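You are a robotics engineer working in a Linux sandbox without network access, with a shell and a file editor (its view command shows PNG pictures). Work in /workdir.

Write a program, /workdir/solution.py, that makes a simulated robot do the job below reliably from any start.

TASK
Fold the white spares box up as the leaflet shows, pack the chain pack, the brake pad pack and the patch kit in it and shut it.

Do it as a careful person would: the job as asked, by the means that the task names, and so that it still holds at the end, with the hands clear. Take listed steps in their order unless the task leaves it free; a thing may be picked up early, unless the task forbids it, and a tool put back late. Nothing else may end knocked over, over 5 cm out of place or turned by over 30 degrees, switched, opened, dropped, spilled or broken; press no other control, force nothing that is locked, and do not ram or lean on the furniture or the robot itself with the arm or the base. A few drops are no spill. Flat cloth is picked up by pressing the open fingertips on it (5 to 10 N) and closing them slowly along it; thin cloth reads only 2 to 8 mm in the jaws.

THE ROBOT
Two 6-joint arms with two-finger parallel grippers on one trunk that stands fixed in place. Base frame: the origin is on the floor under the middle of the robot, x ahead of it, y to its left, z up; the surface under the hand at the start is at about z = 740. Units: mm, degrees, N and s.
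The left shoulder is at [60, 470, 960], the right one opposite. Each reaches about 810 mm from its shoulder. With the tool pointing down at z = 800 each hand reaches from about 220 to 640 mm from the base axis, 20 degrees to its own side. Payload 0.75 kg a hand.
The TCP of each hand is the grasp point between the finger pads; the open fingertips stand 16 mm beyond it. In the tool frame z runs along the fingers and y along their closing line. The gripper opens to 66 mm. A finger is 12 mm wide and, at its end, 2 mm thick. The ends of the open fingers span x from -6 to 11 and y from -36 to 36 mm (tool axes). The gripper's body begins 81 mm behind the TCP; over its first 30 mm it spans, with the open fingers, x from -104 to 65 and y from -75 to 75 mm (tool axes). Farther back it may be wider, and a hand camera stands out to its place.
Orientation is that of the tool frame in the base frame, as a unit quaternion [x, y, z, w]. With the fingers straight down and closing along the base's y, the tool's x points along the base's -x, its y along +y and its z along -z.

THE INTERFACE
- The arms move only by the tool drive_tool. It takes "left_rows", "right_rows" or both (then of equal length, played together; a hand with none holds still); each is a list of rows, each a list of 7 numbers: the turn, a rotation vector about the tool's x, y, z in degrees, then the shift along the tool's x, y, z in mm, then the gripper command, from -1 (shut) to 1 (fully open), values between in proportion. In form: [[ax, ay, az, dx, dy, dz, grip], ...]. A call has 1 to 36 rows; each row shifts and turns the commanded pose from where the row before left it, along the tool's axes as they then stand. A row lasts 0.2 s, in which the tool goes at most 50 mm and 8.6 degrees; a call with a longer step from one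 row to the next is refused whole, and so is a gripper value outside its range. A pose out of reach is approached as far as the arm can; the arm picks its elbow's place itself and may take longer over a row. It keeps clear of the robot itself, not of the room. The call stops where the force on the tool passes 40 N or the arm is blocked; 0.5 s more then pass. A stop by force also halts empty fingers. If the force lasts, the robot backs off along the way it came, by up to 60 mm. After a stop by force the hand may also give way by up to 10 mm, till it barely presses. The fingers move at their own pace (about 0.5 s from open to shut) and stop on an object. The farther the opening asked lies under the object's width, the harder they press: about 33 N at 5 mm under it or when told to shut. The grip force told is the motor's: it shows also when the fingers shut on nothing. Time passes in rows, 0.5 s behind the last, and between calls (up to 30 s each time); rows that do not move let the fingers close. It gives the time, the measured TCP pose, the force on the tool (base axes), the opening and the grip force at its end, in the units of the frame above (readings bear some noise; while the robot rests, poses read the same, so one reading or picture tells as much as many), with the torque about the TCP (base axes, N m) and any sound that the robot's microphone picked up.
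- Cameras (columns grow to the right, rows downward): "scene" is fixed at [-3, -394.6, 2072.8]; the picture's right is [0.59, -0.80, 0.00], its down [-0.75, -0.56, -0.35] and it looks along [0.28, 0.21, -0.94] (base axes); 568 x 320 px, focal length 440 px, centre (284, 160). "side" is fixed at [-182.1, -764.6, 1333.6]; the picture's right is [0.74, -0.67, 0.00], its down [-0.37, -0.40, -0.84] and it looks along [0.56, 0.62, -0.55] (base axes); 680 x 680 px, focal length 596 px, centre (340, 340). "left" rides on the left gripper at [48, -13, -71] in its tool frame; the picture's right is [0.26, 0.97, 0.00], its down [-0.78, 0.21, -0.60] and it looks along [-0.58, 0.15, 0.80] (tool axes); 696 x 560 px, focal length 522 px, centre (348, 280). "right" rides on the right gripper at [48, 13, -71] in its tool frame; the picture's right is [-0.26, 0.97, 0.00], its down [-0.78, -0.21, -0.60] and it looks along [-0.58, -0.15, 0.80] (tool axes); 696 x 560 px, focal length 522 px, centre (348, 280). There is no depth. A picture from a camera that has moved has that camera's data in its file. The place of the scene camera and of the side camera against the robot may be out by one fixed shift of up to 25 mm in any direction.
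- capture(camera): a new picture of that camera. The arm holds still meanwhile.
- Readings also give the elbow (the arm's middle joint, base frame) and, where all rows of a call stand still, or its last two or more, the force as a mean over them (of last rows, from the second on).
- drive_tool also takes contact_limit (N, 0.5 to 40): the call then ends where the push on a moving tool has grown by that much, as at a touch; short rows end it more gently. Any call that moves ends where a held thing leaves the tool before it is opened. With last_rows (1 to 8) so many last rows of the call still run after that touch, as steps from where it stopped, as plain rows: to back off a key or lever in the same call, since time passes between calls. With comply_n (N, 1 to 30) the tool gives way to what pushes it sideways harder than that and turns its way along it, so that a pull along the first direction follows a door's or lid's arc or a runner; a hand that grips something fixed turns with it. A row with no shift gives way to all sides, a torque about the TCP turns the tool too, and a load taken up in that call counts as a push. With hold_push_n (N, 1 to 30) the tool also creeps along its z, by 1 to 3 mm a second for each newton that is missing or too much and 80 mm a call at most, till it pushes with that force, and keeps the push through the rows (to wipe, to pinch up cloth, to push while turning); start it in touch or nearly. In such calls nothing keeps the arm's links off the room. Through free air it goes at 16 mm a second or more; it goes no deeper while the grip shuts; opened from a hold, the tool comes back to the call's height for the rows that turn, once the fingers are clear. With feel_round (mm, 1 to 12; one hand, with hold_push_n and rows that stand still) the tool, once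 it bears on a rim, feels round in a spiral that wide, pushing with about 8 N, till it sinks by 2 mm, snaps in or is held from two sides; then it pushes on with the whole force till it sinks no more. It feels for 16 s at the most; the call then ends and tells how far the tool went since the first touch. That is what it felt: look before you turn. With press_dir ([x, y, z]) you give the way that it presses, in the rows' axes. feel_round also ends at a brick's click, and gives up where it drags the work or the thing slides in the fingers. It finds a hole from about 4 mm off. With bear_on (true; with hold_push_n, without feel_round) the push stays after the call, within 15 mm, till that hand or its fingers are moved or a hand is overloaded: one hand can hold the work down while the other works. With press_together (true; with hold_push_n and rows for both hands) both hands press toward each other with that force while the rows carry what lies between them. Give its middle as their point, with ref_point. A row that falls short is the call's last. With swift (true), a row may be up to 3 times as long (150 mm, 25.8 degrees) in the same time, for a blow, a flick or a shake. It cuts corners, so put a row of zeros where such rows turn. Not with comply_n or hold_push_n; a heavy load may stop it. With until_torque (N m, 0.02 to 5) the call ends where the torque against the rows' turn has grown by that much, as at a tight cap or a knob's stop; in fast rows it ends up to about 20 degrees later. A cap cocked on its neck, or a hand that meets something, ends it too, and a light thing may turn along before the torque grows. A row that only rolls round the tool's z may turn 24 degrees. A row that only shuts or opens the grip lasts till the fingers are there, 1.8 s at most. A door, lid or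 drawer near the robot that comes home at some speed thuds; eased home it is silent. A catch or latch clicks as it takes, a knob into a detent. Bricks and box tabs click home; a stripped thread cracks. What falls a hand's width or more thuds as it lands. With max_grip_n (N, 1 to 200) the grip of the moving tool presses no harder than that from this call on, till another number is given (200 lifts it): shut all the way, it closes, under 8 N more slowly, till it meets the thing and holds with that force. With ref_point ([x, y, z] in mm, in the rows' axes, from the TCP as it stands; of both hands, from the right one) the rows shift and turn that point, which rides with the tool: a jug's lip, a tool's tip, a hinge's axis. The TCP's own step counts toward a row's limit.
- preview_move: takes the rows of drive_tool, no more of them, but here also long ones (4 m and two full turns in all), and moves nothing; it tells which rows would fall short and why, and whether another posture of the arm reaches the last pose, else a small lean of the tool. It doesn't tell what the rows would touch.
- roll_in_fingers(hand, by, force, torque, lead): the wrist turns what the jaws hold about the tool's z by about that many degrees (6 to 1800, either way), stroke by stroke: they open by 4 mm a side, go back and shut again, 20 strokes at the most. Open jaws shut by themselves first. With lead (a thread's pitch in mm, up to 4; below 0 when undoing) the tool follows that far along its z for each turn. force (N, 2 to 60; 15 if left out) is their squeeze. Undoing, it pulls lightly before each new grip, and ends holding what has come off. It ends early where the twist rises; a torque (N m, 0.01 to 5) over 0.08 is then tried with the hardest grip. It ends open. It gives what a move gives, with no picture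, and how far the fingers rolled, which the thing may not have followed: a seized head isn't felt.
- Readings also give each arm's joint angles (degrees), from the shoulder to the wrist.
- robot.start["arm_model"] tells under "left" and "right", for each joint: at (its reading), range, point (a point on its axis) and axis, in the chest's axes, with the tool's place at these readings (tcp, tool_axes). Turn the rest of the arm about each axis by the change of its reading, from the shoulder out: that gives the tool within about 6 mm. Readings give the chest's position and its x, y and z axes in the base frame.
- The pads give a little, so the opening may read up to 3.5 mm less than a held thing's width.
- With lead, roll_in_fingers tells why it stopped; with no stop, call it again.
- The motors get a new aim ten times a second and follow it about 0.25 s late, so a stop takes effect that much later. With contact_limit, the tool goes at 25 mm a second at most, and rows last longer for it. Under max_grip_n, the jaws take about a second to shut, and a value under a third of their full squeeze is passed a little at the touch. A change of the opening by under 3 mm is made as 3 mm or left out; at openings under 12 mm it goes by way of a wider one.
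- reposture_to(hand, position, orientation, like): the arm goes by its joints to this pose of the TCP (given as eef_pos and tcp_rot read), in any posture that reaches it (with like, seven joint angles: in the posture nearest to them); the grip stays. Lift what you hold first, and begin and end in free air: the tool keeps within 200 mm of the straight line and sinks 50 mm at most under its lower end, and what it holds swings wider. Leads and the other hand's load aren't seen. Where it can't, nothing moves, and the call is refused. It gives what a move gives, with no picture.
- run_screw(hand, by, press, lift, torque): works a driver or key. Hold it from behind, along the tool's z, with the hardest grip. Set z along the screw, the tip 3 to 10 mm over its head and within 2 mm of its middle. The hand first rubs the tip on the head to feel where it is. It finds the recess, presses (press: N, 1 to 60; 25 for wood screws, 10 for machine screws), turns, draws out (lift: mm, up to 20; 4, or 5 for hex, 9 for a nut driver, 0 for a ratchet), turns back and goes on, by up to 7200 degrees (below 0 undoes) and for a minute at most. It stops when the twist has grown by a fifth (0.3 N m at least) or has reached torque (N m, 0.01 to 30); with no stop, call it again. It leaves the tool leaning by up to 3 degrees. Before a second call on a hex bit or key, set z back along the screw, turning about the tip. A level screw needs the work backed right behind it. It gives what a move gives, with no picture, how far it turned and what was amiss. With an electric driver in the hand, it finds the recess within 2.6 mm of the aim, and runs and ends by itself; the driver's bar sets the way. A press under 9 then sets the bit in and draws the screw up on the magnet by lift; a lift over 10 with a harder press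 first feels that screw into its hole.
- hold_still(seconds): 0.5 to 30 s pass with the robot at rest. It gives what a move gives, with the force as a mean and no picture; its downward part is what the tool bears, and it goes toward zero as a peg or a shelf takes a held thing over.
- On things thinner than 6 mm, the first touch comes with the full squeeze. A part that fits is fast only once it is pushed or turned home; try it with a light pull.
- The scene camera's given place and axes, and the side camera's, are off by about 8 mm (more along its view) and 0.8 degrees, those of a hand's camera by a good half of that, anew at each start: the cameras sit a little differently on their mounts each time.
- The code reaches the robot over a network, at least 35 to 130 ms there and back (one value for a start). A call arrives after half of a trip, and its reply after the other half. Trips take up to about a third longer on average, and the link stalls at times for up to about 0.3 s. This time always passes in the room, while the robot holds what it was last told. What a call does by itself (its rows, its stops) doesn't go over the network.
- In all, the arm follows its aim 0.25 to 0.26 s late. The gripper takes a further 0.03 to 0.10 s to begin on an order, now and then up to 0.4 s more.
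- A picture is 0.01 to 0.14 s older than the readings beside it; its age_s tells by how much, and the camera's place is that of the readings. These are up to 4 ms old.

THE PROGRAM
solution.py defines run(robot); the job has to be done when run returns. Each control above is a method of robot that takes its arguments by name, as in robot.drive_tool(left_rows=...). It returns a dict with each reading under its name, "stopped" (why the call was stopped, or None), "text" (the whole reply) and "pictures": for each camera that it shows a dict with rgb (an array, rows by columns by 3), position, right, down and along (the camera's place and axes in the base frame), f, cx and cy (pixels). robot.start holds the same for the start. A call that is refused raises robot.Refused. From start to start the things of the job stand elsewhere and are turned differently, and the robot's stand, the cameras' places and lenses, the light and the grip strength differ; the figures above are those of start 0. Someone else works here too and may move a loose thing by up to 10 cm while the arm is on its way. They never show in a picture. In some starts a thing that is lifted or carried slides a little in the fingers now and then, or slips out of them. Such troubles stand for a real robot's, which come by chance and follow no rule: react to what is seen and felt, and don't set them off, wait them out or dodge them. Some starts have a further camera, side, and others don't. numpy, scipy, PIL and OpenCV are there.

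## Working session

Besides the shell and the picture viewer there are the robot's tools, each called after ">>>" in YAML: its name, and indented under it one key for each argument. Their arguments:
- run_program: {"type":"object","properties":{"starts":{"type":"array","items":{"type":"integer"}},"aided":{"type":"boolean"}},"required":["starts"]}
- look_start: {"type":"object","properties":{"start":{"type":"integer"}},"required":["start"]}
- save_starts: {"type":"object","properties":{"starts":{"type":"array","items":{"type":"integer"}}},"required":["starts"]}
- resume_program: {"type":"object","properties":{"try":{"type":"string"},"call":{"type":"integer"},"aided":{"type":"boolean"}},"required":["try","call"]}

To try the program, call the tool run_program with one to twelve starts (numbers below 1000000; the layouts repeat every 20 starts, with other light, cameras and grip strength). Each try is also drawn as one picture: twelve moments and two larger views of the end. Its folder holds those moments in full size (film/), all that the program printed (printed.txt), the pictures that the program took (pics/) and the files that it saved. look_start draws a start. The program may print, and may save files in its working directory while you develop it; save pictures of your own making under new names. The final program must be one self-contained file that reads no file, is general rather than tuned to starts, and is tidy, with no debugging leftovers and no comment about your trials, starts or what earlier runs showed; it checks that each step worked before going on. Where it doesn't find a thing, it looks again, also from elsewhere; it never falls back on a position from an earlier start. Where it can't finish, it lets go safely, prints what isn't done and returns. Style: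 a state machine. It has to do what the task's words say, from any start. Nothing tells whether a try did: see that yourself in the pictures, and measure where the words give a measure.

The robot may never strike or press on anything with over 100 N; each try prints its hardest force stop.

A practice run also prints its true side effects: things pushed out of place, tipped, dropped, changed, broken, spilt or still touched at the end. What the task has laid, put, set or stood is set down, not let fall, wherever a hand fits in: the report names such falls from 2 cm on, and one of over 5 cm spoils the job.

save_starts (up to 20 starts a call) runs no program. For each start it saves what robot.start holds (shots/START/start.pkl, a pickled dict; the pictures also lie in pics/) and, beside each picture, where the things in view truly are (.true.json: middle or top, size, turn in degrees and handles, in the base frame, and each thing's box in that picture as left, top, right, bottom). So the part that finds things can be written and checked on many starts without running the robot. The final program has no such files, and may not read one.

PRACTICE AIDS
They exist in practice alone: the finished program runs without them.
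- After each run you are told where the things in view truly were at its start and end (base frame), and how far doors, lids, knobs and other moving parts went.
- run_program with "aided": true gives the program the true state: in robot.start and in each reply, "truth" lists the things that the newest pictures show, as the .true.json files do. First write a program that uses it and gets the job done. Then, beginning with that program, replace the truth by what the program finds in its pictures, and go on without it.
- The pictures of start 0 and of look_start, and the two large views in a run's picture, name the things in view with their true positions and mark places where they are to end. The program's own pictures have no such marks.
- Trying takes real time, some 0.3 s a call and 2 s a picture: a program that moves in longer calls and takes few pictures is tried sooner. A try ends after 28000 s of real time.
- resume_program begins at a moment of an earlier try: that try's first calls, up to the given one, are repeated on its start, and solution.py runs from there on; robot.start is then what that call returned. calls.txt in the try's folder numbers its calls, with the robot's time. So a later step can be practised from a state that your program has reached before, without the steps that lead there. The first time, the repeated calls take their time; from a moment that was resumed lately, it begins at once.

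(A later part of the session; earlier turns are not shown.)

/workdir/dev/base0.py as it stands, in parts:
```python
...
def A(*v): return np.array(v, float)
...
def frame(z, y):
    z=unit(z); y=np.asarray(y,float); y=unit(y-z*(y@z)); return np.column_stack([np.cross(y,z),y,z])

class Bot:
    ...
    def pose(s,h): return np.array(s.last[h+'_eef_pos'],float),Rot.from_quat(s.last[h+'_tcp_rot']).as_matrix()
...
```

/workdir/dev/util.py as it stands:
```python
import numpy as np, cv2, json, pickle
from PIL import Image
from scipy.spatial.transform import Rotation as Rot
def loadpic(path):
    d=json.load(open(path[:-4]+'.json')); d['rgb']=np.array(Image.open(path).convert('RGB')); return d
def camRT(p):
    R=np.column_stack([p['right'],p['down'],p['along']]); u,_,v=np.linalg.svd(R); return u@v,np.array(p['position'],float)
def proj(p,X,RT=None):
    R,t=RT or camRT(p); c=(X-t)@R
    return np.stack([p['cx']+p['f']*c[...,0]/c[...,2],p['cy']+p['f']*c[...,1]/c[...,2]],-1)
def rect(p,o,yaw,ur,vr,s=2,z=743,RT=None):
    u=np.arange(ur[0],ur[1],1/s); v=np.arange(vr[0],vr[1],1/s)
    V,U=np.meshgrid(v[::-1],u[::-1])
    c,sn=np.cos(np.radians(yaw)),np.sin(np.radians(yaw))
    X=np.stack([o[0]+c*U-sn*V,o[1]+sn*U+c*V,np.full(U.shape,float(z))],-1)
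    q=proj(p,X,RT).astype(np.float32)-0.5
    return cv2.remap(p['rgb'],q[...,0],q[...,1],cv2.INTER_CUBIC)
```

View /workdir/tmp/m.png

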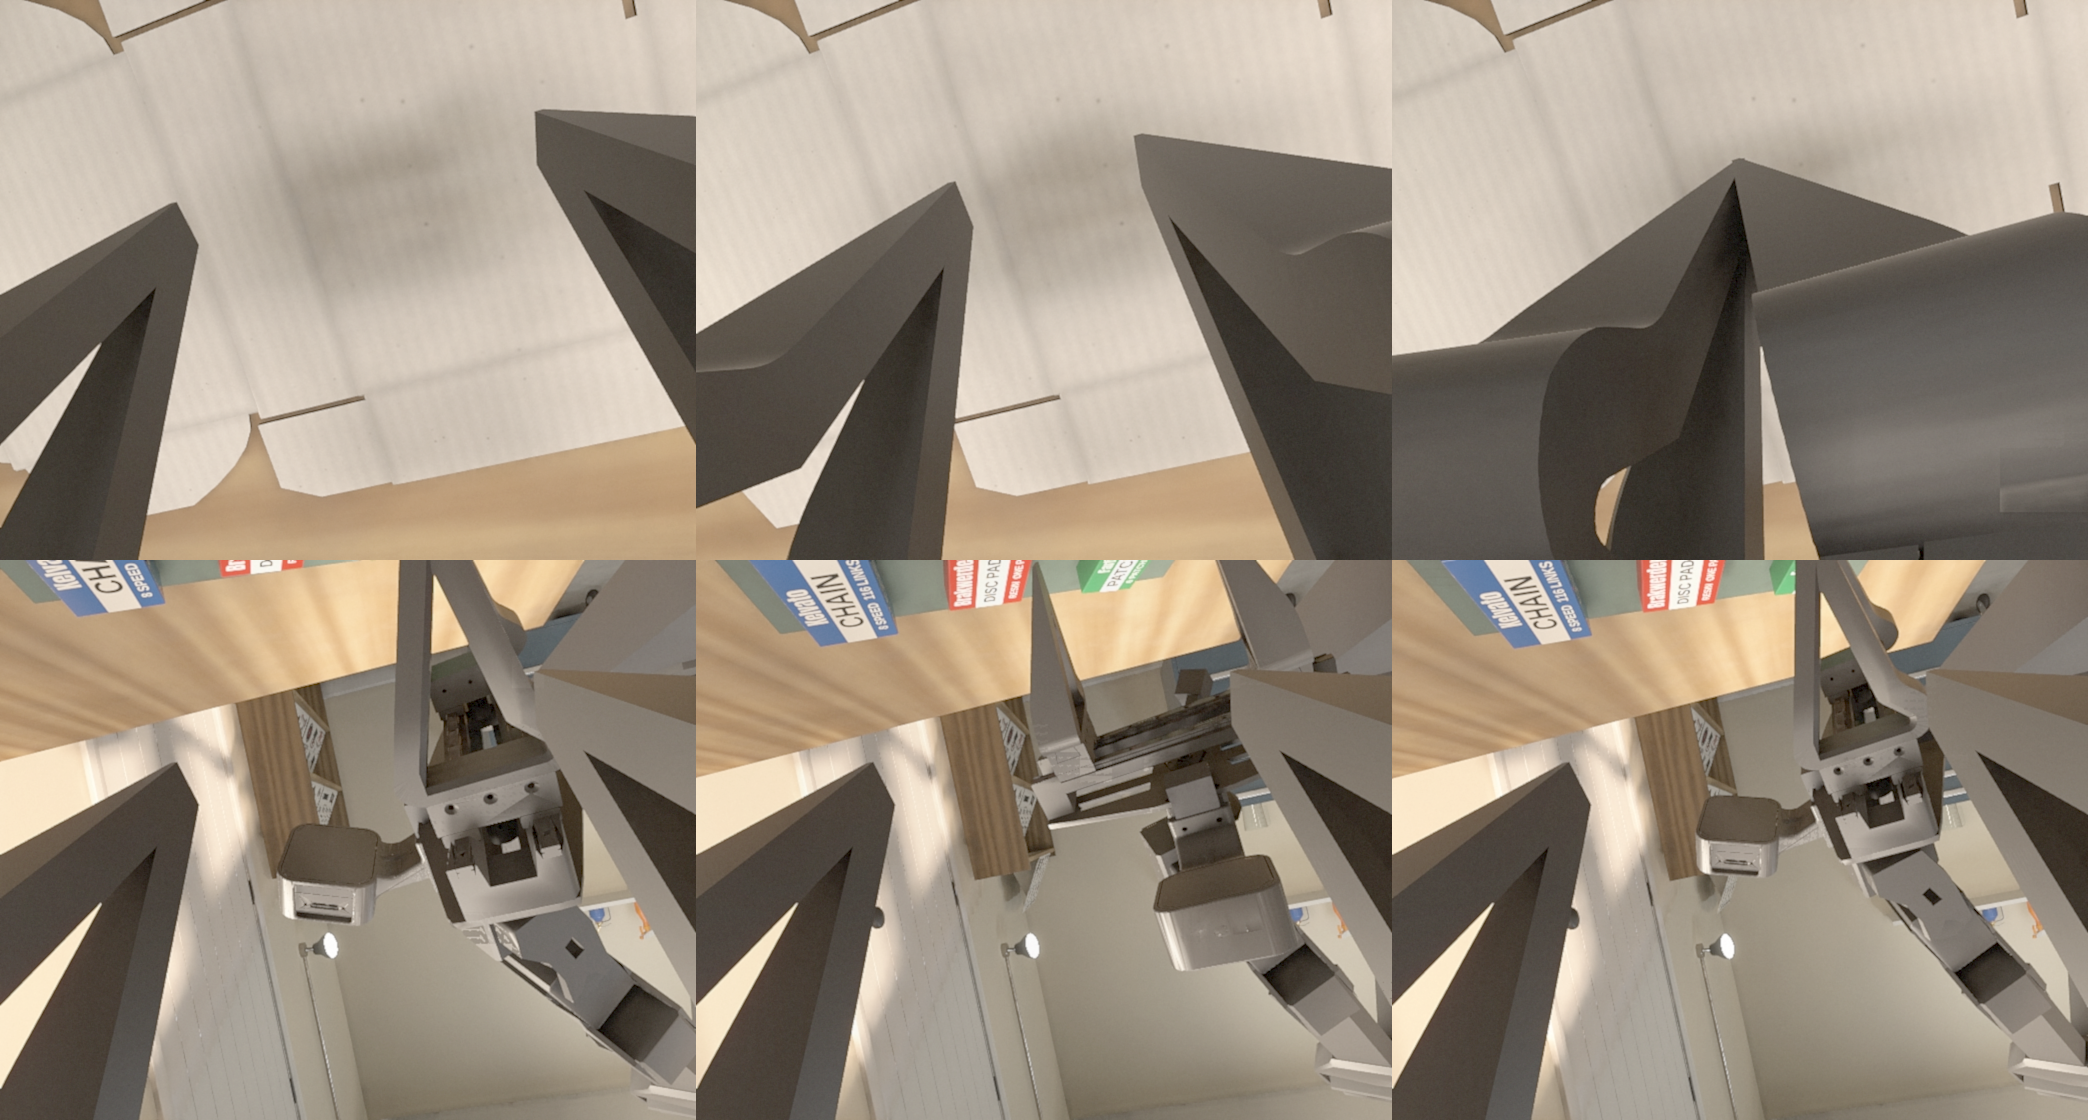

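```bash
cd /workdir/dev && cat > kin.py <<'E'
import numpy as np
from scipy.spatial.transform import Rotation as Rot
def rx(a): c,s=np.cos(np.radians(a)),np.sin(np.radians(a)); return np.array([[1,0,0],[0,c,-s],[0,s,c]])
def ry(a): c,s=np.cos(np.radians(a)),np.sin(np.radians(a)); return np.array([[c,0,s],[0,1,0],[-s,0,c]])
def rz(a): c,s=np.cos(np.radians(a)),np.sin(np.radians(a)); return np.array([[c,-s,0],[s,c,0],[0,0,1]])
SH={'left':np.array([60,470,960.]),'right':np.array([60,-470,960.])}
SG={'left':-1,'right':1}
UP=np.array([59.55,0,300.]); FORE=300.; HAND=199.75
T0=np.array([[0,0,1],[0,1,0],[-1,0,0.]])
def fk(h,q,full=False):
    s=SG[h]; R0=rz(s*q[0]); R1=R0@ry(q[1]); e=SH[h]+R1@UP; R2=R1@ry(q[2]-90); w=e+R2[:,0]*FORE
    R3=R2@rx(s*q[3]); R4=R3@ry(q[4]); R5=R4@rx(s*q[5]); p=w+R5[:,0]*HAND
    if full: return p,R5@T0,[SH[h],SH[h],e,w,w,w],[s*R0[:,2],R0[:,1],R1[:,1],s*R2[:,0],R3[:,1],s*R4[:,0]]
    return p,R5@T0
LO=np.array([-175,-104,2,-175,-105,-175]); HI=np.array([175,70,178,175,126,175])
def ik(h,p,R,near=None):
    s=SG[h]; R5=R@T0.T; d=p-R5[:,0]*HAND-SH[h]
    q0=np.degrees(np.arctan2(d[1],d[0])); r=np.hypot(d[0],d[1]); D=np.linalg.norm(d); L=np.linalg.norm(UP)
    c=(L*L+D*D-FORE**2)/(2*L*D)
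    if abs(c)>1: return None
    el=np.arctan2(d[2],r)+np.arccos(c); q1=np.degrees(np.arctan2(UP[2],UP[0])-el)
    q2=90-q1-np.degrees(np.arctan2(d[2]-L*np.sin(el),r-L*np.cos(el)))
    M=(rz(q0)@ry(q1+q2-90)).T@R5
    q4=np.degrees(np.arccos(np.clip(M[0,0],-1,1))); q3=np.degrees(np.arctan2(M[1,0],-M[2,0])); q5=np.degrees(np.arctan2(M[0,1],M[0,2]))
    w=lambda a:(a+180)%360-180
    a=np.array([s*q0,q1,q2,s*q3,q4,s*q5]); b=np.array([s*q0,q1,q2,w(s*q3+180),-q4,w(s*q5+180)])
    if near is None: return a if abs(a[3])<=110 else b
    return a if abs(a-near)[3:].sum()<=abs(b-near)[3:].sum() else b
def jac(h,q):
    p,R,P,Ax=fk(h,q,True)
    return np.array([np.r_[np.cross(a,p-o),a] for o,a in zip(P,Ax)]).T
def j6(j): return np.delete(np.array(j,float),2)
E
python3 - <<'E'
import sys; sys.path.insert(0,'/workdir/dev')
from kin import *; import pickle
log=pickle.load(open('/workdir/runs/003_start0/log.pkl','rb'))
for l in log[5:27:3]:
  for h in('left','right'):
    s=l['state'];q=j6(s[h+'_joint angles']);p,R=fk(h,q);Q=Rot.from_quat(s[h+'_tcp_rot'])
    print(h,(p-s[h+'_eef_pos']).round(1),(Rot.from_matrix(R)*Q.inv()).as_rotvec(degrees=True).round(2),(ik(h,np.array(s[h+'_eef_pos']),Q.as_matrix())-q).round(2))
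E
cat > p_arm.py <<'E'
def run(robot):
    b=Bot(robot); log=[]
    def go(h,p,R,g=None,**kw):
        b.go(h,p,R,g,**kw); log.append((h,np.array(p,float),R,{k:v for k,v in b.last.items() if k not in('pictures','truth','arm_model')}))
    D=frame([0,0,-1],[0,1,0])
    def tilt(a,yaw=0): return Rot.from_euler('z',yaw,degrees=True).as_matrix()@Rot.from_euler('y',-a,degrees=True).as_matrix()@D
    go('left',[380,200,950],D)
    go('right',[380,-260,850],D,-1)
    for rows in ([[0,0,0,0,0,20,0]],[[0,0,0,-500,0,0,0]],[[0,0,0,100,0,100,0]],[[0,0,0,150,0,100,0]],[[0,0,0,200,0,100,0]],[[0,0,0,250,0,0,0]]):
        print(robot.preview_move(right_rows=rows))
    rs=np.random.RandomState(0)
    for k in range(24):
        go('right',A(380,-260,850)+rs.uniform(-1,1,3)*[90,130,50],Rot.from_rotvec(rs.uniform(-20,20,3),degrees=True).as_matrix()@D)
    go('right',[380,-260,800],D)
    for d in ([0,0,-1],[0,0,1],[1,0,0],[-1,0,0],[0,1,0],[0,-1,0]):
        for k in range(6): go('right',b.cmd['right'][0]+A(*d)*2,D)
    for k in range(3):
        b.last=robot.hold_still(seconds=3); print(b.pose('right')[0],b.last['right_wrist_force'])
    for z in (770,764,760,756,752,748,744,740,744,748,752,756,760,770,850): go('right',[380,-260,z],D)
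    go('right',[380,-130,870],tilt(54,90),1)
    for yaw in (0,-90):
        go('left',[380,130,830],tilt(0,yaw)); robot.capture(camera='right')
    go('left',[380,130,830],tilt(0,-90),-1);go('left',[380,130,830],tilt(0,-90),-1); robot.capture(camera='right')
    go('left',[380,130,830],tilt(0,90),1); robot.capture(camera='right')
    pickle.dump(log,open('log.pkl','wb'))
E
cat base0.py p_arm.py > ../solution.py
```

```text
left [ 0.1 -0.1  0.1] [-0.15  0.01  0.02] [ 0.1   0.02 -0.   -0.13  0.05  0.08]
right [0.  0.2 0.1] [0.05 0.06 0.14] [-0.02 -0.07  0.1  -0.02 -0.08  0.11]
left [ 0.  -0.2 -0.4] [-0.1   0.09 -0.08] [ 0.06 -0.04 -0.04 -0.13  0.06  0.15]
right [ 0.1 -0.  -0. ] [-0.06  0.02  0.1 ] [-0.03 -0.03  0.02  0.06 -0.02  0.07]
left [-0.4 -0.1 -0.2] [ 0.02  0.09 -0.08] [-0.04 -0.   -0.03 -0.03 -0.06  0.03]
right [0.2 0.5 0.3] [0.1  0.03 0.06] [ 0.01 -0.02  0.1  -0.13 -0.05  0.15]
left [-0.3 -0.3 -0.3] [ 0.02  0.09 -0.08] [-0.07 -0.04 -0.01 -0.03 -0.04  0.01]
right [ 0.  -0.1 -0. ] [ 0.02  0.   -0.  ] [ 0.04 -0.   -0.01 -0.03  0.02  0.06]
left [-0.4 -0.3  0.2] [-0.03  0.01 -0.08] [-0.08  0.04  0.01 -0.03 -0.03  0.  ]
right [-0.4  0.1 -0.5] [-0.05  0.13  0.04] [-0.03 -0.08  0.03 -0.1  -0.08  0.08]
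left [ 0.   0.4 -0. ] [ 0.04  0.02 -0.  ] [ 0.02  0.03 -0.05  0.   -0.02  0.02]
right [-0.1 -0.3 -0.1] [-0.04  0.07  0.04] [ 0.01 -0.04  0.02  0.07 -0.04  0.03]
left [ 0.3  0.2 -0.2] [0.04 0.15 0.03] [ 0.07 -0.09  0.16 -0.17 -0.19  0.1 ]
right [-0.2  0.  -0.5] [0.08 0.19 0.04] [ 0.01 -0.11  0.02  0.02 -0.11  0.05]
left [-0.1 -0.1  0.4] [ 0.06  0.12 -0.04] [ 0.01 -0.77  1.64 -0.08 -0.98  0.04]
right [-0.2  0.  -0.4] [0.03 0.09 0.14] [ 0.01 -0.05 -0.02  0.02 -0.03  0.15]
```

>>> run_program:
  starts: [0]

```text
start 0: the program ran to its end; ended at 102 s after 97 calls; force stops 0; side effects: none; picture: runs/004_start0/film.png
truly, at the start (base frame, mm): white spares box middle [374.0, -262.0, 741.0], turned -176.0 degrees; chain pack middle [496.0, 101.0, 759.0], turned -104.0 degrees; white spares box inside top [374.0, -264.0, 743.0], turned -176.0 degrees; brake pad pack middle [411.0, 125.0, 758.0], turned -108.0 degrees; patch kit middle [329.0, 148.0, 758.0], turned -111.0 degrees; spares board middle [411.0, 125.0, 744.0], turned -106.0 degrees; white spares box front wall middle [367.0, -154.0, 741.0], turned to -0.0 degrees (shut 90.0, open 0.0); white spares box left side middle [497.0, -254.0, 741.0], turned to 0.0 degrees (shut 90.0, open 0.0); white spares box back wall middle [381.0, -370.0, 741.0], turned to -0.0 degrees (shut 90.0, open 0.0); white spares box right side middle [251.0, -271.0, 741.0], turned to 0.0 degrees (shut 90.0, open 0.0); white spares box wall top middle [365.0, -124.0, 741.0], turned to -0.0 degrees (shut 90.0, open 0.0); white spares box inner wall middle [363.0, -95.0, 741.0], turned to -0.0 degrees (shut 90.0, open 0.0); white spares box left front ear middle [489.0, -146.0, 741.0], turned to -0.0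 degrees (shut 90.0, open 0.0); white spares box left back ear middle [504.0, -361.0, 741.0], turned to 0.0 degrees (shut 90.0, open 0.0); white spares box right front ear middle [244.0, -163.0, 741.0], turned to -0.0 degrees (shut 90.0, open 0.0); white spares box right back ear middle [259.0, -378.0, 741.0], turned to 0.0 degrees (shut 90.0, open 0.0)
truly, at the end (base frame, mm): white spares box middle [374.0, -262.0, 741.0], turned -176.0 degrees; chain pack middle [496.0, 101.0, 759.0], turned -104.0 degrees; white spares box inside top [374.0, -264.0, 743.0], turned -176.0 degrees; brake pad pack middle [411.0, 125.0, 758.0], turned -108.0 degrees; patch kit middle [329.0, 148.0, 758.0], turned -111.0 degrees; spares board middle [411.0, 125.0, 744.0], turned -106.0 degrees; white spares box wall top middle [365.0, -124.0, 742.0], turned to -0.0 degrees (shut 90.0, open 0.0); white spares box front wall middle [367.0, -154.0, 742.0], turned to 0.0 degrees (shut 90.0, open 0.0); white spares box inner wall middle [363.0, -95.0, 742.0], turned to -0.0 degrees (shut 90.0, open 0.0); white spares box left front ear middle [489.0, -146.0, 742.0], turned to 0.0 degrees (shut 90.0, open 0.0); white spares box right front ear middle [244.0, -163.0, 742.0], turned to 0.0 degrees (shut 90.0, open 0.0); white spares box left side middle [497.0, -254.0, 742.0], turned to 0.0 degrees (shut 90.0, open 0.0); white spares box right side middle [251.0, -271.0, 742.0], turned to 0.0 degrees (shut 90.0, open 0.0); white spares box back wall middle [382.0, -370.0, 741.0], turned to -0.0 degrees (shut 90.0, open 0.0); white spares box left back ear middle [504.0, -361.0, 742.0], turned to 0.0 degrees (shut 90.0, open 0.0); white spares box right back ear middle [259.0, -378.0, 742.0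], turned to 0.0 degrees (shut 90.0, open 0.0)
truly, parts that move: white spares box front wall turns from 90 (shut) to 0 (open) degrees: -0 at the start, -0 to -0 on the way, 0 at the end; white spares box left side turns from 90 (shut) to 0 (open) degrees: 0 at the start, 0 to 0 on the way, 0 at the end; white spares box back wall turns from 90 (shut) to 0 (open) degrees: -0 at the start, -0 to -0 on the way, -0 at the end; white spares box right side turns from 90 (shut) to 0 (open) degrees: 0 at the start, 0 to 0 on the way, 0 at the end; white spares box wall top turns from 90 (shut) to 0 (open) degrees: -0 at the start, -0 to -0 on the way, -0 at the end; white spares box inner wall turns from 90 (shut) to 0 (open) degrees: -0 at the start, -0 to -0 on the way, -0 at the end; white spares box left front ear turns from 90 (shut) to 0 (open) degrees: -0 at the start, -0 to -0 on the way, 0 at the end; white spares box left back ear turns from 90 (shut) to 0 (open) degrees: 0 at the start, 0 to 0 on the way, 0 at the end
 -256.4  759.6] [ 3.9  3.6 11.6] [ 0.3 -0.5  0.2] None [-5.6, -2.0, 19.6] [33.4, 29.1, 0.0, 112.0, 0.0, 38.3, 33.1] 80.5 []
go right [ 380. -260.  744.] -> [ 384.  -256.4  759.5] [ 4.   3.6 15.5] [ 0.3 -0.5  0.3] None [-8.7, -5.4, 26.6] [33.4, 29.1, 0.0, 112.0, 0.0, 38.2, 33.0] 81.2 []
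go right [ 380. -260.  740.] -> [ 384.2 -256.4  759.5] [ 4.2  3.6 19.5] [ 0.5 -0.6  0.3] None [-10.8, -6.8, 36.4] [33.4, 29.1, 0.0, 112.0, 0.0, 38.2, 33.0] 82.0 []
go right [ 380. -260.  744.] -> [ 384.2 -256.3  759.5] [ 4.2  3.7 15.5] [ 0.5 -0.6  0.3] None [-8.0, -5.9, 30.6] [33.4, 29.1, 0.0, 112.1, 0.1, 38.1, 33.0] 82.8 []
go right [ 380. -260.  748.] -> [ 384.1 -256.3  759.6] [ 4.1  3.7 11.6] [ 0.5 -0.6  0.3] None [-5.9, -3.5, 22.0] [33.4, 29.1, 0.0, 112.1, 0.1, 38.1, 33.0] 83.5 []
go right [ 380. -260.  752.] -> [ 384.1 -256.2  759.6] [4.1 3.8 7.6] [ 0.5 -0.6  0.2] None [-3.7, -2.5, 14.5] [33.4, 29.1, 0.0, 112.1, 0.1, 38.2, 33.0] 84.3 []
go right [ 380. -260.  756.] -> [ 384.  -256.2  759.7] [4.  3.8 3.7] [ 0.5 -0.5  0.2] None [-0.2, 2.3, 5.2] [33.4, 29.1, 0.0, 112.1, 0.2, 38.2, 33.0] 85.0 []
go right [ 380. -260.  760.] -> [ 382.5 -257.3  759.7] [ 2.5  2.7 -0.3] [0.1 0.  0.2] None [1.4, 1.3, -1.5] [33.4, 29.1, 0.0, 112.1, 0.2, 38.8, 33.0] 85.8 []
go right [ 380. -260.  770.] -> [ 380.9 -258.3  765.8] [ 0.9  1.7 -4.2] [-0.1  0.3  0.2] None [4.2, 2.6, -2.3] [33.4, 28.2, 0.0, 112.1, 0.2, 40.2, 33.0] 86.6 []
go right [ 380. -260.  850.] -> [ 376.6 -260.7  842.6] [-3.4 -0.7 -7.4] [-0.5  0.9  0.1] None [-0.7, 0.4, -2.5] [33.4, 17.7, 0.0, 110.6, 0.2, 52.9, 33.1] 87.5 []
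go right [ 380. -130.  870.] -> [ 377.6 -130.5  871.6] [-2.4 -0.5  1.6] [-0.1  0.   0.1] None [-3.8, -1.2, 1.9] [29.3, 22.0, 0.0, 117.0, 82.7, 45.3, -126.3] 90.7 []
go left [380. 130. 830.] -> [378.2 133.1 832.3] [-1.8  3.1  2.3] [0.  0.3 0. ] None [-4.3, 4.3, 0.6] [46.5, 31.3, 0.0, 89.6, 0.4, 59.5, 46.2] 92.0 []
go left [380. 130. 830.] -> [380.  130.9 833.1] [0.  0.9 3.1] [-0.4  0.1  0.3] None [-3.0, 3.2, -0.3] [46.5, 31.4, 0.0, 89.2, 0.3, 59.3, -43.4] 95.0 []
go left [380. 130. 830.] -> [380.1 131.2 833.2] [0.1 1.2 3.2] [-0.2  0.1  0.3] None [-2.6, 2.7, 0.6] [46.5, 31.4, 0.0, 89.1, 0.2, 59.4, -43.3] 96.3 []
go left [380. 130. 830.] -> [380.1 131.1 833.2] [0.1 1.1 3.2] [-0.2  0.1  0.3] None [-1.5, 1.8, 1.0] [46.5, 31.4, 0.0, 89.1, 0.2, 59.4, -43.3] 97.0 []
go left [380. 130. 830.] -> [379.8 131.  832.8] [-0.2  1.   2.8] [-0.1  0.2 -0.2] None [-3.2, 4.8, 1.4] [46.6, 31.5, 0.0, 89.0, 0.3, 59.5, 136.2] 102.4 []
```

```bash
cd /workdir/runs/004_start0; sed -n 3,8p printed.txt | cut -c1-700; python3 - <<'E'
import sys; sys.path.insert(0,'/workdir/dev')
from kin import *; import pickle
np.set_printoptions(suppress=True,precision=2,linewidth=200)
log=pickle.load(open('log.pkl','rb'))
pq=None
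for i,(h,p,R,s) in enumerate(log[1:-5]):
    q=j6(s[h+'_joint angles']); qc=ik(h,p,R,q)
    if pq is not None and (i<16 or i>24): print(i,'dq',np.sign((qc-pq).round(1)).astype(int),'lag',qc-q,'dp',np.array(s[h+'_eef_pos'])-p,s[h+'_wrist_force'])
    pq=qc
E
python3 - <<'E'
from PIL import Image
import numpy as np,glob
def g(f): 
    a=np.array(Image.open(f).convert('RGB'))/255.; return Image.fromarray((a**.55*255).astype(np.uint8)).rotate(180)
W=Image.new('RGB',(696*2,1120))
for k,f in enumerate(sorted(glob.glob('/workdir/runs/004_start0/pics/*right.png'))[1:]): W.paste(g(f),((k%2)*696,(k//2)*560)); print(f)
W.save('/workdir/tmp/m.png')
E
```

```text
{'stopped': None, 'text': 'every row is in reach', 'every row is in reach': '', 'pictures': {}}
{'stopped': None, 'text': 'right hand would fall short: row 1 (row 1: the arm is stretched; short by 261.0 mm and 0.0 degrees; no clear posture reaches the last pose from here)', 'right hand would fall short': 'row 1 (row 1: the arm is stretched; short by 261.0 mm and 0.0 degrees; no clear posture reaches the last pose from here)', 'pictures': {}}
{'stopped': None, 'text': 'every row is in reach', 'every row is in reach': '', 'pictures': {}}
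{'stopped': None, 'text': "right hand would fall short: row 1 (row 1: the arm would meet the robot's body; short by 6.0 mm and 0.0 degrees; no clear posture reaches the last pose from here; it does with the tool turned by [-11.0, 11.0, 0.0] degrees about the base axes)", 'right hand would fall short': "row 1 (row 1: the arm would meet the robot's body; short by 6.0 mm and 0.0 degrees; no clear posture reaches the last pose from here; it does with the tool turned by [-11.0, 11.0, 0.0] degrees about the base axes)", 'pictures': {}}
{'stopped': None, 'text': "right hand would fall short: row 1 (row 1: the arm would meet the robot's body; short by 31.0 mm and 0.0 degrees; no clear posture reaches the last pose from here; it does with the tool turned by [0.0, 30.0, 0.0] degrees about the base axes)", 'right hand would fall short': "row 1 (row 1: the arm would meet the robot's body; short by 31.0 mm and 0.0 degrees; no clear posture reaches the last pose from here; it does with the tool turned by [0.0, 30.0, 0.0] degrees about the base axes)", 'pictures': {}}
{'stopped': None, 'text': "right hand would fall short: row 1 (row 1: the arm would meet the robot's body; short by 43.0 mm and 0.0 degrees; no clear posture reaches the last pose from here; it does with the tool turned by [-30.0, 0.0, -1.0] degrees about the base axes)", 'right hand would fall short': "row 1 (row 1: the arm would meet the robot's body; short by 43.0 mm and 0.0 degrees; no clear posture reaches the last pose from here; it does with the tool turned by [-30.0, 0.0, -1.0] degrees about the base axes)", 'pictures': {}}
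1 dq [ 1  1 -1 -1  1  1] lag [-0.06  0.22 -0.21  0.46 -0.13 -0.25] dp [-0.49 -1.85  0.42] [-3.0, -2.3, -0.1]
2 dq [ 1  1 -1  1  1  1] lag [ 0.16  0.22 -0.26  0.5   0.02  0.  ] dp [ 0.93 -2.86  0.83] [-3.6, -3.7, 0.2]
3 dq [ 1  1  1 -1 -1  1] lag [ 0.42  0.37  0.78 -0.37 -0.47  0.41] dp [4.35 1.14 5.6 ] [-0.5, 0.0, 1.3]
4 dq [-1 -1 -1  1  1 -1] lag [-0.25 -1.31  0.07  0.81 -0.38 -0.5 ] dp [ -1.87  -1.8  -10.76] [-0.3, 0.7, -2.6]
5 dq [ 1 -1  1  1 -1 -1] lag [ 0.28 -0.84  1.29  1.57 -0.7  -1.26] dp [ 4.91  0.02 -1.44] [4.3, 2.8, -2.3]
6 dq [ 1 -1 -1 -1  1  1] lag [ 0.25  0.14 -0.41 -0.16 -0.21  0.25] dp [-0.42 -3.8  -1.12] [-1.1, -3.1, 0.3]
7 dq [-1  1 -1  1  1 -1] lag [-0.24  0.46 -0.47  0.02  0.07 -0.13] dp [-2.48 -0.3   0.33] [-3.7, -2.3, 0.8]
8 dq [-1 -1  1  1 -1 -1] lag [-0.29 -0.6   0.45 -0.31 -0.34 -0.11] dp [ 0.33  3.04 -1.78] [3.8, 1.6, -0.8]
9 dq [ 1  1 -1  1  1  1] lag [ 0.12  0.52 -0.21  0.07  0.15  0.52] dp [ 0.22 -0.96  2.08] [-4.0, -1.6, 0.4]
10 dq [ 1 -1  1 -1 -1  1] lag [ 0.06 -0.52  0.65 -0.65 -0.08  0.27] dp [ 1.9   2.76 -0.61] [4.0, 1.5, -1.3]
11 dq [ 1 -1  1 -1 -1  1] lag [ 0.32 -0.57  0.85 -0.68 -0.2   0.54] dp [2.69 2.   0.07] [3.8, 1.7, -1.0]
12 dq [-1  1 -1  1  1 -1] lag [-0.14  0.64 -0.89 -0.16  0.53 -0.01] dp [-2.78  0.55  0.61] [-5.8, -1.5, 0.4]
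13 dq [ 1  1 -1 -1 -1  1] lag [-0.05  0.47 -0.45 -0.22 -0.2   0.42] dp [-2.52 -0.56  1.67] [-5.0, -2.8, 0.8]
14 dq [-1 -1  1 -1 -1 -1] lag [-0.39 -0.56  0.92 -0.25 -0.62 -0.21] dp [2.79 2.93 0.6 ] [1.9, 1.8, -1.2]
15 dq [ 1  1 -1  1  1 -1] lag [ 0.22  0.66 -0.75  0.04  0.52 -0.15] dp [-0.99 -2.2   1.38] [-3.1, -2.2, 0.8]
25 dq [ 1  1  1  1 -1  1] lag [ 0.37  0.45  0.87  0.2  -0.82  0.67] dp [5.6 0.2 6.3] [0.5, -0.2, 1.6]
26 dq [ 0  1  0  0 -1  0] lag [ 0.37  0.32  0.82  0.   -0.74  0.57] dp [5.3 0.6 5.6] [0.6, -0.7, 2.0]
27 dq [ 0  1  0  0 -1  0] lag [ 0.37  0.29  0.87  0.   -0.66  0.57] dp [5.6 0.7 5.5] [0.9, -0.4, 1.3]
28 dq [ 0  1  0  0 -1  0] lag [ 0.37  0.37  0.91  0.   -0.68  0.57] dp [5.6 0.9 5.4] [0.7, -0.3, 2.4]
29 dq [ 0  1  0  0 -1  0] lag [ 0.37  0.34  0.95  0.   -0.8   0.57] dp [5.7 0.8 5.7] [1.0, -0.1, 2.6]
30 dq [ 0  1  0  0 -1  0] lag [ 0.37  0.32  0.99  0.   -0.81  0.57] dp [5.7 0.9 5.9] [1.3, -1.0, 1.5]
31 dq [ 0  1  0  0 -1  0] lag [ 0.37  0.3   1.03  0.   -0.73  0.57] dp [6.2 1.1 5.4] [0.8, 0.2, 2.3]
32 dq [ 0 -1  0  0  1  0] lag [ 0.37  0.02  0.79  0.   -0.41  0.57] dp [5.3 0.8 3.1] [1.5, 1.2, 1.0]
33 dq [ 0 -1  0  0  1  0] lag [ 0.37 -0.26  0.75  0.   -0.4   0.57] dp [4.6 0.  1.1] [1.7, 1.0, -0.1]
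34 dq [ 0 -1  0  0  1  0] lag [ 0.27 -0.53  0.71  0.   -0.38  0.57] dp [ 3.4 -0.2 -0.8] [2.1, 0.7, -1.5]
35 dq [ 0 -1  0  0  1  0] lag [ 0.27 -0.81  0.67  0.   -0.56  0.57] dp [ 1.6 -1.4 -2.8] [2.5, 1.0, -2.1]
36 dq [ 0 -1  0  0  1  0] lag [ 0.27 -0.98  0.62  0.   -0.34  0.57] dp [ 1.4 -1.5 -4.3] [2.8, 1.8, -3.8]
37 dq [ 0 -1  0  0  1  0] lag [ 0.27 -1.05  0.57  0.   -0.42  0.57] dp [ 1.  -1.8 -4.7] [2.2, 1.2, -2.6]
38 dq [-1  1 -1  0  1 -1] lag [ 0.11 -0.83  0.16  0.   -0.43  0.41] dp [-1.4 -2.  -4.6] [0.2, -0.8, -2.2]
39 dq [-1  1 -1  0  1 -1] lag [-0.05 -0.5   0.05  0.   -0.45  0.25] dp [-2.3 -1.1 -3.3] [-1.2, -1.0, -2.1]
40 dq [-1  1 -1  0  1 -1] lag [-0.21 -0.28  0.04  0.   -0.46  0.09] dp [-2.3  0.1 -2.1] [-3.0, -1.2, -0.9]
41 dq [-1  1 -1  0  1 -1] lag [-0.27 -0.05  0.23  0.   -0.58  0.03] dp [-1.5  1.1  0. ] [-3.1, -1.0, 0.6]
42 dq [-1  1 -1  0  1 -1] lag [-0.23  0.18  0.11  0.   -0.49  0.07] dp [-1.3  1.   1.4] [-3.4, -1.1, 0.0]
43 dq [-1  1 -1  0  1 -1] lag [-0.29  0.31  0.09  0.   -0.5   0.01] dp [-1.4  1.7  2.7] [-3.9, -2.0, 1.1]
44 dq [ 1 -1  1  0 -1  1] lag [-0.13  0.08  0.51  0.   -0.59  0.17] dp [1.  1.9 2.7] [-1.3, -0.1, 1.3]
45 dq [ 1 -1  1  0 -1  1] lag [ 0.03 -0.15  0.93  0.   -0.68  0.33] dp [3.7 2.1 2.7] [1.8, 0.7, 0.3]
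46 dq [ 1 -1  1  0 -1  1] lag [ 0.19 -0.38  0.94  0.   -0.66  0.49] dp [3.8 0.9 1.3] [2.1, 0.8, -0.2]
47 dq [ 1 -1  1  0 -1  1] lag [ 0.35 -0.6   1.05  0.   -0.75  0.55] dp [ 4.3 -0.1  0.1] [3.4, 2.0, -0.1]
48 dq [ 1 -1  1  0 -1  1] lag [ 0.41 -0.73  0.96  0.   -0.73  0.61] dp [ 3.1 -0.9 -1.8] [5.0, 2.2, -2.3]
49 dq [ 1 -1  1  0 -1  1] lag [ 0.37 -0.95  1.07  0.   -0.62  0.57] dp [ 3.7 -0.7 -2.7] [4.9, 2.3, -2.1]
50 dq [ 1  1 -1  0  1  1] lag [ 0.42 -0.81  0.8   0.   -0.6   0.62] dp [ 2.7 -1.9 -2.7] [3.7, 1.3, -2.3]
51 dq [ 1  1 -1  0  1  1] lag [ 0.37 -0.66  0.53  0.   -0.57  0.57] dp [ 1.1 -2.1 -2.7] [2.6, 0.4, -2.0]
52 dq [ 1  1 -1  0  1  1] lag [ 0.32 -0.51  0.26  0.   -0.45  0.52] dp [ 0.2 -2.8 -2.6] [-0.8, -2.4, -2.0]
53 dq [ 1  1 -1  0  1  1] lag [ 0.36 -0.36  0.18  0.   -0.53  0.56] dp [ 0.3 -3.  -1.9] [-1.7, -2.4, -1.3]
54 dq [ 1  1 -1  0  1  1] lag [ 0.41 -0.2   0.11  0.   -0.6   0.61] dp [ 0.2 -3.1 -1. ] [-2.1, -1.5, -0.5]
55 dq [ 1  1 -1  0  1  1] lag [ 0.45 -0.05  0.23  0.   -0.58  0.65] dp [ 0.9 -2.7  0.6] [-2.3, -2.5, -0.5]
56 dq [-1 -1  1  0 -1 -1] lag [ 0.21 -0.2   0.51  0.   -0.7   0.41] dp [ 1.2 -0.5  0.7] [-0.3, -0.7, 0.2]
57 dq [-1 -1  1  0 -1 -1] lag [-0.04 -0.36  0.78  0.   -0.63  0.16] dp [1.7 1.9 0.5] [0.2, 0.4, 0.4]
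58 dq [-1 -1  1  0 -1 -1] lag [-0.18 -0.51  0.96  0.   -0.65  0.02] dp [ 1.8  3.  -0.1] [3.3, 1.7, -0.8]
59 dq [-1 -1  1  0 -1 -1] lag [-0.33 -0.66  1.03  0.   -0.77 -0.03] dp [ 1.3  3.8 -0.3] [2.4, 2.8, -1.5]
60 dq [-1 -1  1  0 -1 -1] lag [-0.18 -0.81  1.    0.   -0.7   0.02] dp [ 1.3  2.6 -1.5] [3.3, 2.8, -1.3]
61 dq [-1 -1  1  0 -1 -1] lag [-0.33 -0.95  0.97  0.   -0.72 -0.03] dp [ 0.3  2.7 -2.6] [3.2, 3.7, -3.1]
62 dq [ 0  1  1  0 -1  0] lag [-0.23  0.48  0.84  0.   -0.83  0.07] dp [3.7 4.  6.5] [1.0, 1.2, 3.1]
63 dq [ 0  1  0  0 -1  0] lag [-0.23  0.37  0.87  0.   -0.64  0.07] dp [3.9 4.2 5.4] [0.9, 0.1, 1.9]
64 dq [ 0  1  0  0 -1  0] lag [-0.13  0.37  0.87  0.   -0.74  0.07] dp [3.8 3.9 5.7] [-1.2, 0.3, 1.0]
65 dq [ 0  1  0  0 -1  0] lag [-0.13  0.37  0.87  0.   -0.74  0.07] dp [3.9 3.7 5. ] [-0.1, 0.5, 0.9]
66 dq [ 0  1  0  0 -1  0] lag [-0.13  0.77  0.85  0.   -1.03  0.17] dp [3.8 3.7 7.7] [-1.4, -0.9, 9.4]
67 dq [ 0  1  0  0 -1  0] lag [-0.13  1.39  0.83  0.   -1.61  0.17] dp [ 3.9  3.6 11.6] [-5.6, -2.0, 19.6]
68 dq [ 0  1  0  0 -1  0] lag [-0.13  2.    0.79  0.   -2.09  0.27] dp [ 4.   3.6 15.5] [-8.7, -5.4, 26.6]
69 dq [ 0  1  0  0 -1  0] lag [-0.13  2.62  0.74  0.   -2.66  0.27] dp [ 4.2  3.6 19.5] [-10.8, -6.8, 36.4]
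70 dq [ 0 -1  0  0  1  0] lag [-0.13  2.    0.69 -0.1  -1.99  0.27] dp [ 4.2  3.7 15.5] [-8.0, -5.9, 30.6]
71 dq [ 0 -1  0  0  1  0] lag [-0.13  1.39  0.73 -0.1  -1.41  0.27] dp [ 4.1  3.7 11.6] [-5.9, -3.5, 22.0]
72 dq [ 0 -1  0  0  1  0] lag [-0.13  0.77  0.75 -0.1  -0.93  0.27] dp [4.1 3.8 7.6] [-3.7, -2.5, 14.5]
73 dq [ 0 -1  0  0  1  0] lag [-0.13  0.17  0.77 -0.2  -0.34  0.27] dp [4.  3.8 3.7] [-0.2, 2.3, 5.2]
74 dq [ 0 -1  0  0  1  0] lag [-0.13 -0.43  0.77 -0.2  -0.34  0.27] dp [ 2.5  2.7 -0.3] [1.4, 1.3, -1.5]
75 dq [ 0 -1  0  0  1  0] lag [-0.13 -1.02  0.74 -0.2  -0.23  0.27] dp [ 0.9  1.7 -4.2] [4.2, 2.6, -2.3]
76 dq [ 0 -1 -1  0  1  0] lag [-0.13 -1.02 -0.28 -0.2   0.1   0.17] dp [-3.4 -0.7 -7.4] [-0.7, 0.4, -2.5]
77 dq [-1  1  1  1 -1 -1] lag [-0.16  0.55 -0.43  0.29  0.09 -0.29] dp [-2.4 -0.5  1.6] [-3.8, -1.2, 1.9]
/workdir/runs/004_start0/pics/106_right.png
/workdir/runs/004_start0/pics/108_right.png
/workdir/runs/004_start0/pics/112_right.png
/workdir/runs/004_start0/pics/115_right.png
```

View /workdir/tmp/m.png

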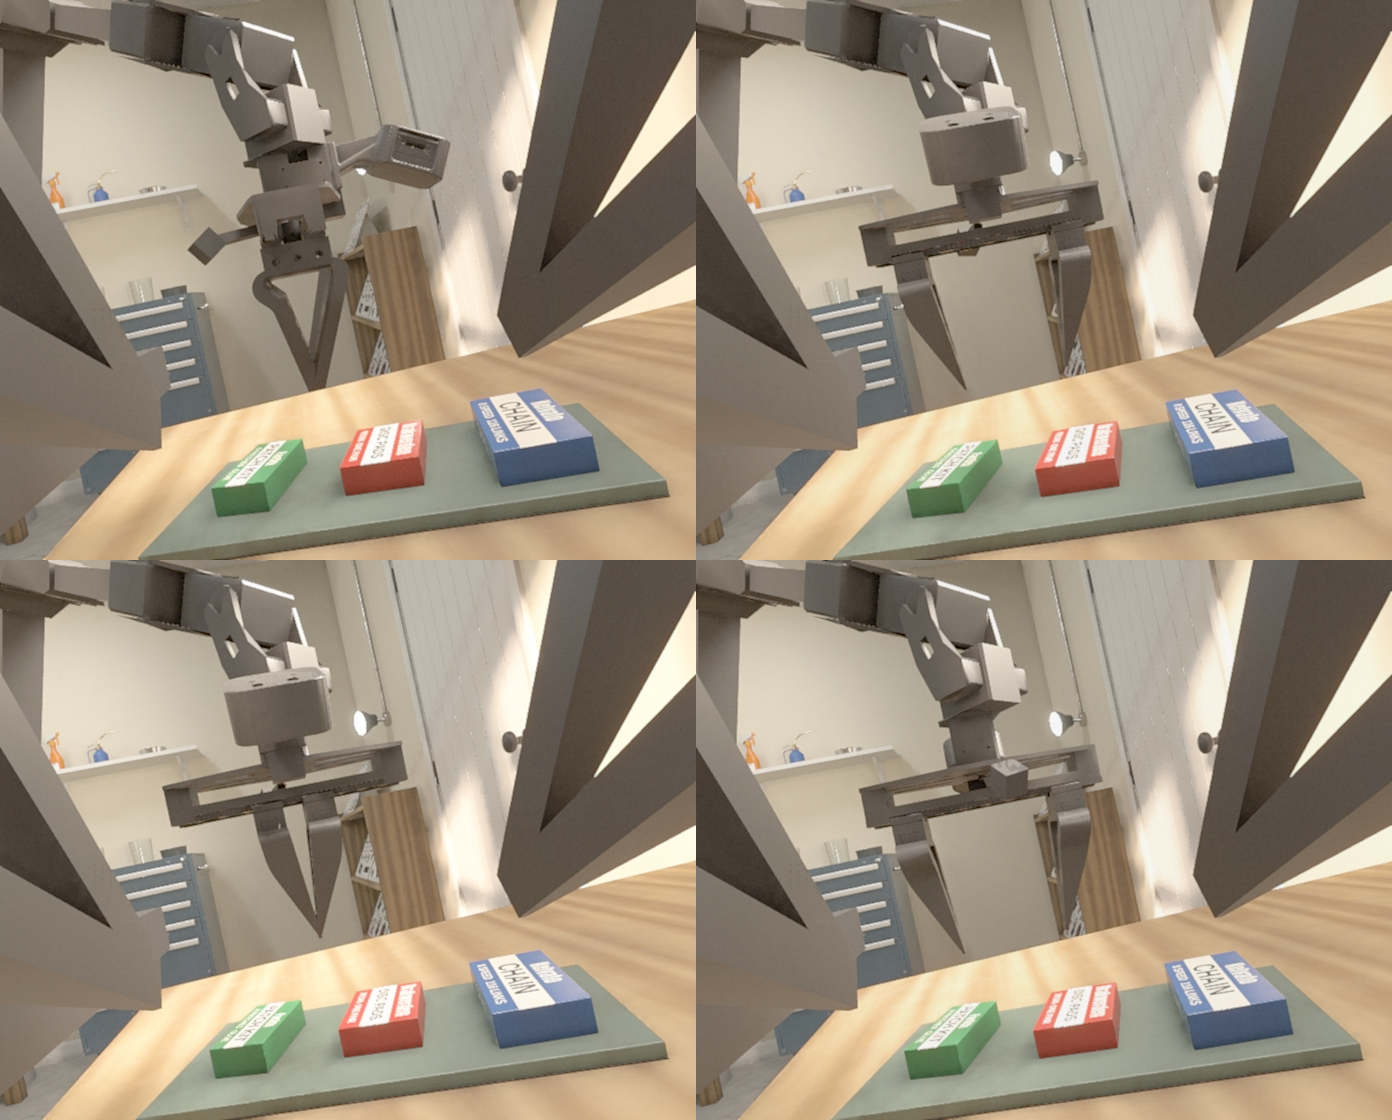

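```bash
cd /workdir/runs/004_start0; python3 - <<'E'
import sys; sys.path.insert(0,'/workdir/dev')
from kin import *; import pickle
np.set_printoptions(suppress=True,precision=2,linewidth=200)
log=pickle.load(open('log.pkl','rb'))
L=[];T=[]
for i,(h,p,R,s) in enumerate(log[1:-5]):
    q=j6(s[h+'_joint angles']); qc=ik(h,p,R,q); J=jac(h,q)
    tau=-J.T@np.r_[np.array(s[h+'_wrist_force'])/1000,s[h+'_wrist_torque']]
    L.append(qc-q);T.append(tau)
L=np.array(L);T=np.array(T)
for j in range(6):
    a=np.polyfit(T[:,j],L[:,j],1); print(j,'deg/Nm',a,'k',57.3/a[0],'res',np.std(L[:,j]-np.polyval(a,T[:,j])),'tau range',np.percentile(T[:62,j],[3,97]))
print(T[60:77])
E
python3 - <<'E'
import sys; sys.path.insert(0,'/workdir/dev')
from util import *
ims=[]
for f,hp,yaw in(('106',(378.2,133.1,832.3),0),('108',(380,130.9,833.1),-90),('112',(380.1,131.1,833.2),-90),('115',(379.8,131,832.8),90)):
    p=loadpic(f'/workdir/runs/004_start0/pics/{f}_right.png'); s=3
    a,z=np.meshgrid(np.arange(-120,120,1/s),np.arange(220,-30,-1/s))
    X=np.stack([hp[0]+a,hp[1]+0*a-(40 if f=='106' else 0),hp[2]+z],-1); q=proj(p,X).astype(np.float32)-.5
    im=(((cv2.remap(p['rgb'],q[...,0],q[...,1],cv2.INTER_CUBIC)/255.)**.55)*255).astype(np.uint8)
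    for k in range(-120,121,20): cv2.line(im,((k+120)*s,0),((k+120)*s,2000),(255,0,0) if k==0 else(0,160,255),1)
    for k in range(-20,221,20): cv2.line(im,(0,(220-k)*s),(2000,(220-k)*s),(255,0,0) if k==0 else(0,160,255),1)
    ims.append(im)
Image.fromarray(np.vstack([np.hstack(ims[:2]),np.hstack(ims[2:])])).save('/workdir/tmp/m.png')
E
```

```text
0 deg/Nm [0.55 0.09] k 104.24621479462407 res 0.2062885357674116 tau range [-0.45  0.52]
1 deg/Nm [ 0.26 -0.2 ] k 221.0379426786174 res 0.47596721928812097 tau range [-1.04  0.97]
2 deg/Nm [0.39 0.42] k 147.3983131157383 res 0.25373470647874413 tau range [-1.69  1.69]
3 deg/Nm [0.05 0.01] k 1091.1075288494517 res 0.3049461295982109 tau range [-0.2   0.26]
4 deg/Nm [ 0.2  -0.53] k 284.889597604738 res 0.46559833393060573 tau range [-1.15  1.03]
5 deg/Nm [4.12 0.16] k 13.908910109565175 res 0.26624151557527587 tau range [-0.07  0.1 ]
[[-0.16  0.15  1.46 -0.08  0.82 -0.03]
 [-0.44 -0.46  1.26 -0.19  0.91 -0.06]
 [-0.12  1.44  1.21 -0.09  0.26 -0.05]
 [ 0.23  0.88  0.71  0.01  0.15 -0.07]
 [-0.29  0.15 -0.24 -0.15 -0.24 -0.06]
 [-0.14  0.35  0.22 -0.08  0.   -0.04]
 [ 0.    3.13  0.88 -0.04 -0.5  -0.01]
 [-0.54  6.14  0.92 -0.19 -1.43 -0.01]
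 [-0.1   7.83  0.18 -0.11 -2.44 -0.01]
 [-0.1  10.95  0.77 -0.1  -3.11 -0.  ]
 [ 0.06  9.43  1.06  0.08 -2.37  0.14]
 [-0.21  6.93  0.98 -0.04 -1.55  0.08]
 [-0.07  4.65  0.74  0.04 -0.95  0.09]
 [-0.84  2.25  1.48 -0.24  0.24  0.05]
 [-0.15 -0.15  0.59 -0.02  0.43  0.03]
 [ 0.05  0.12  1.73 -0.    1.03  0.01]
 [-0.29 -0.98 -0.7  -0.1  -0.05  0.02]]
```

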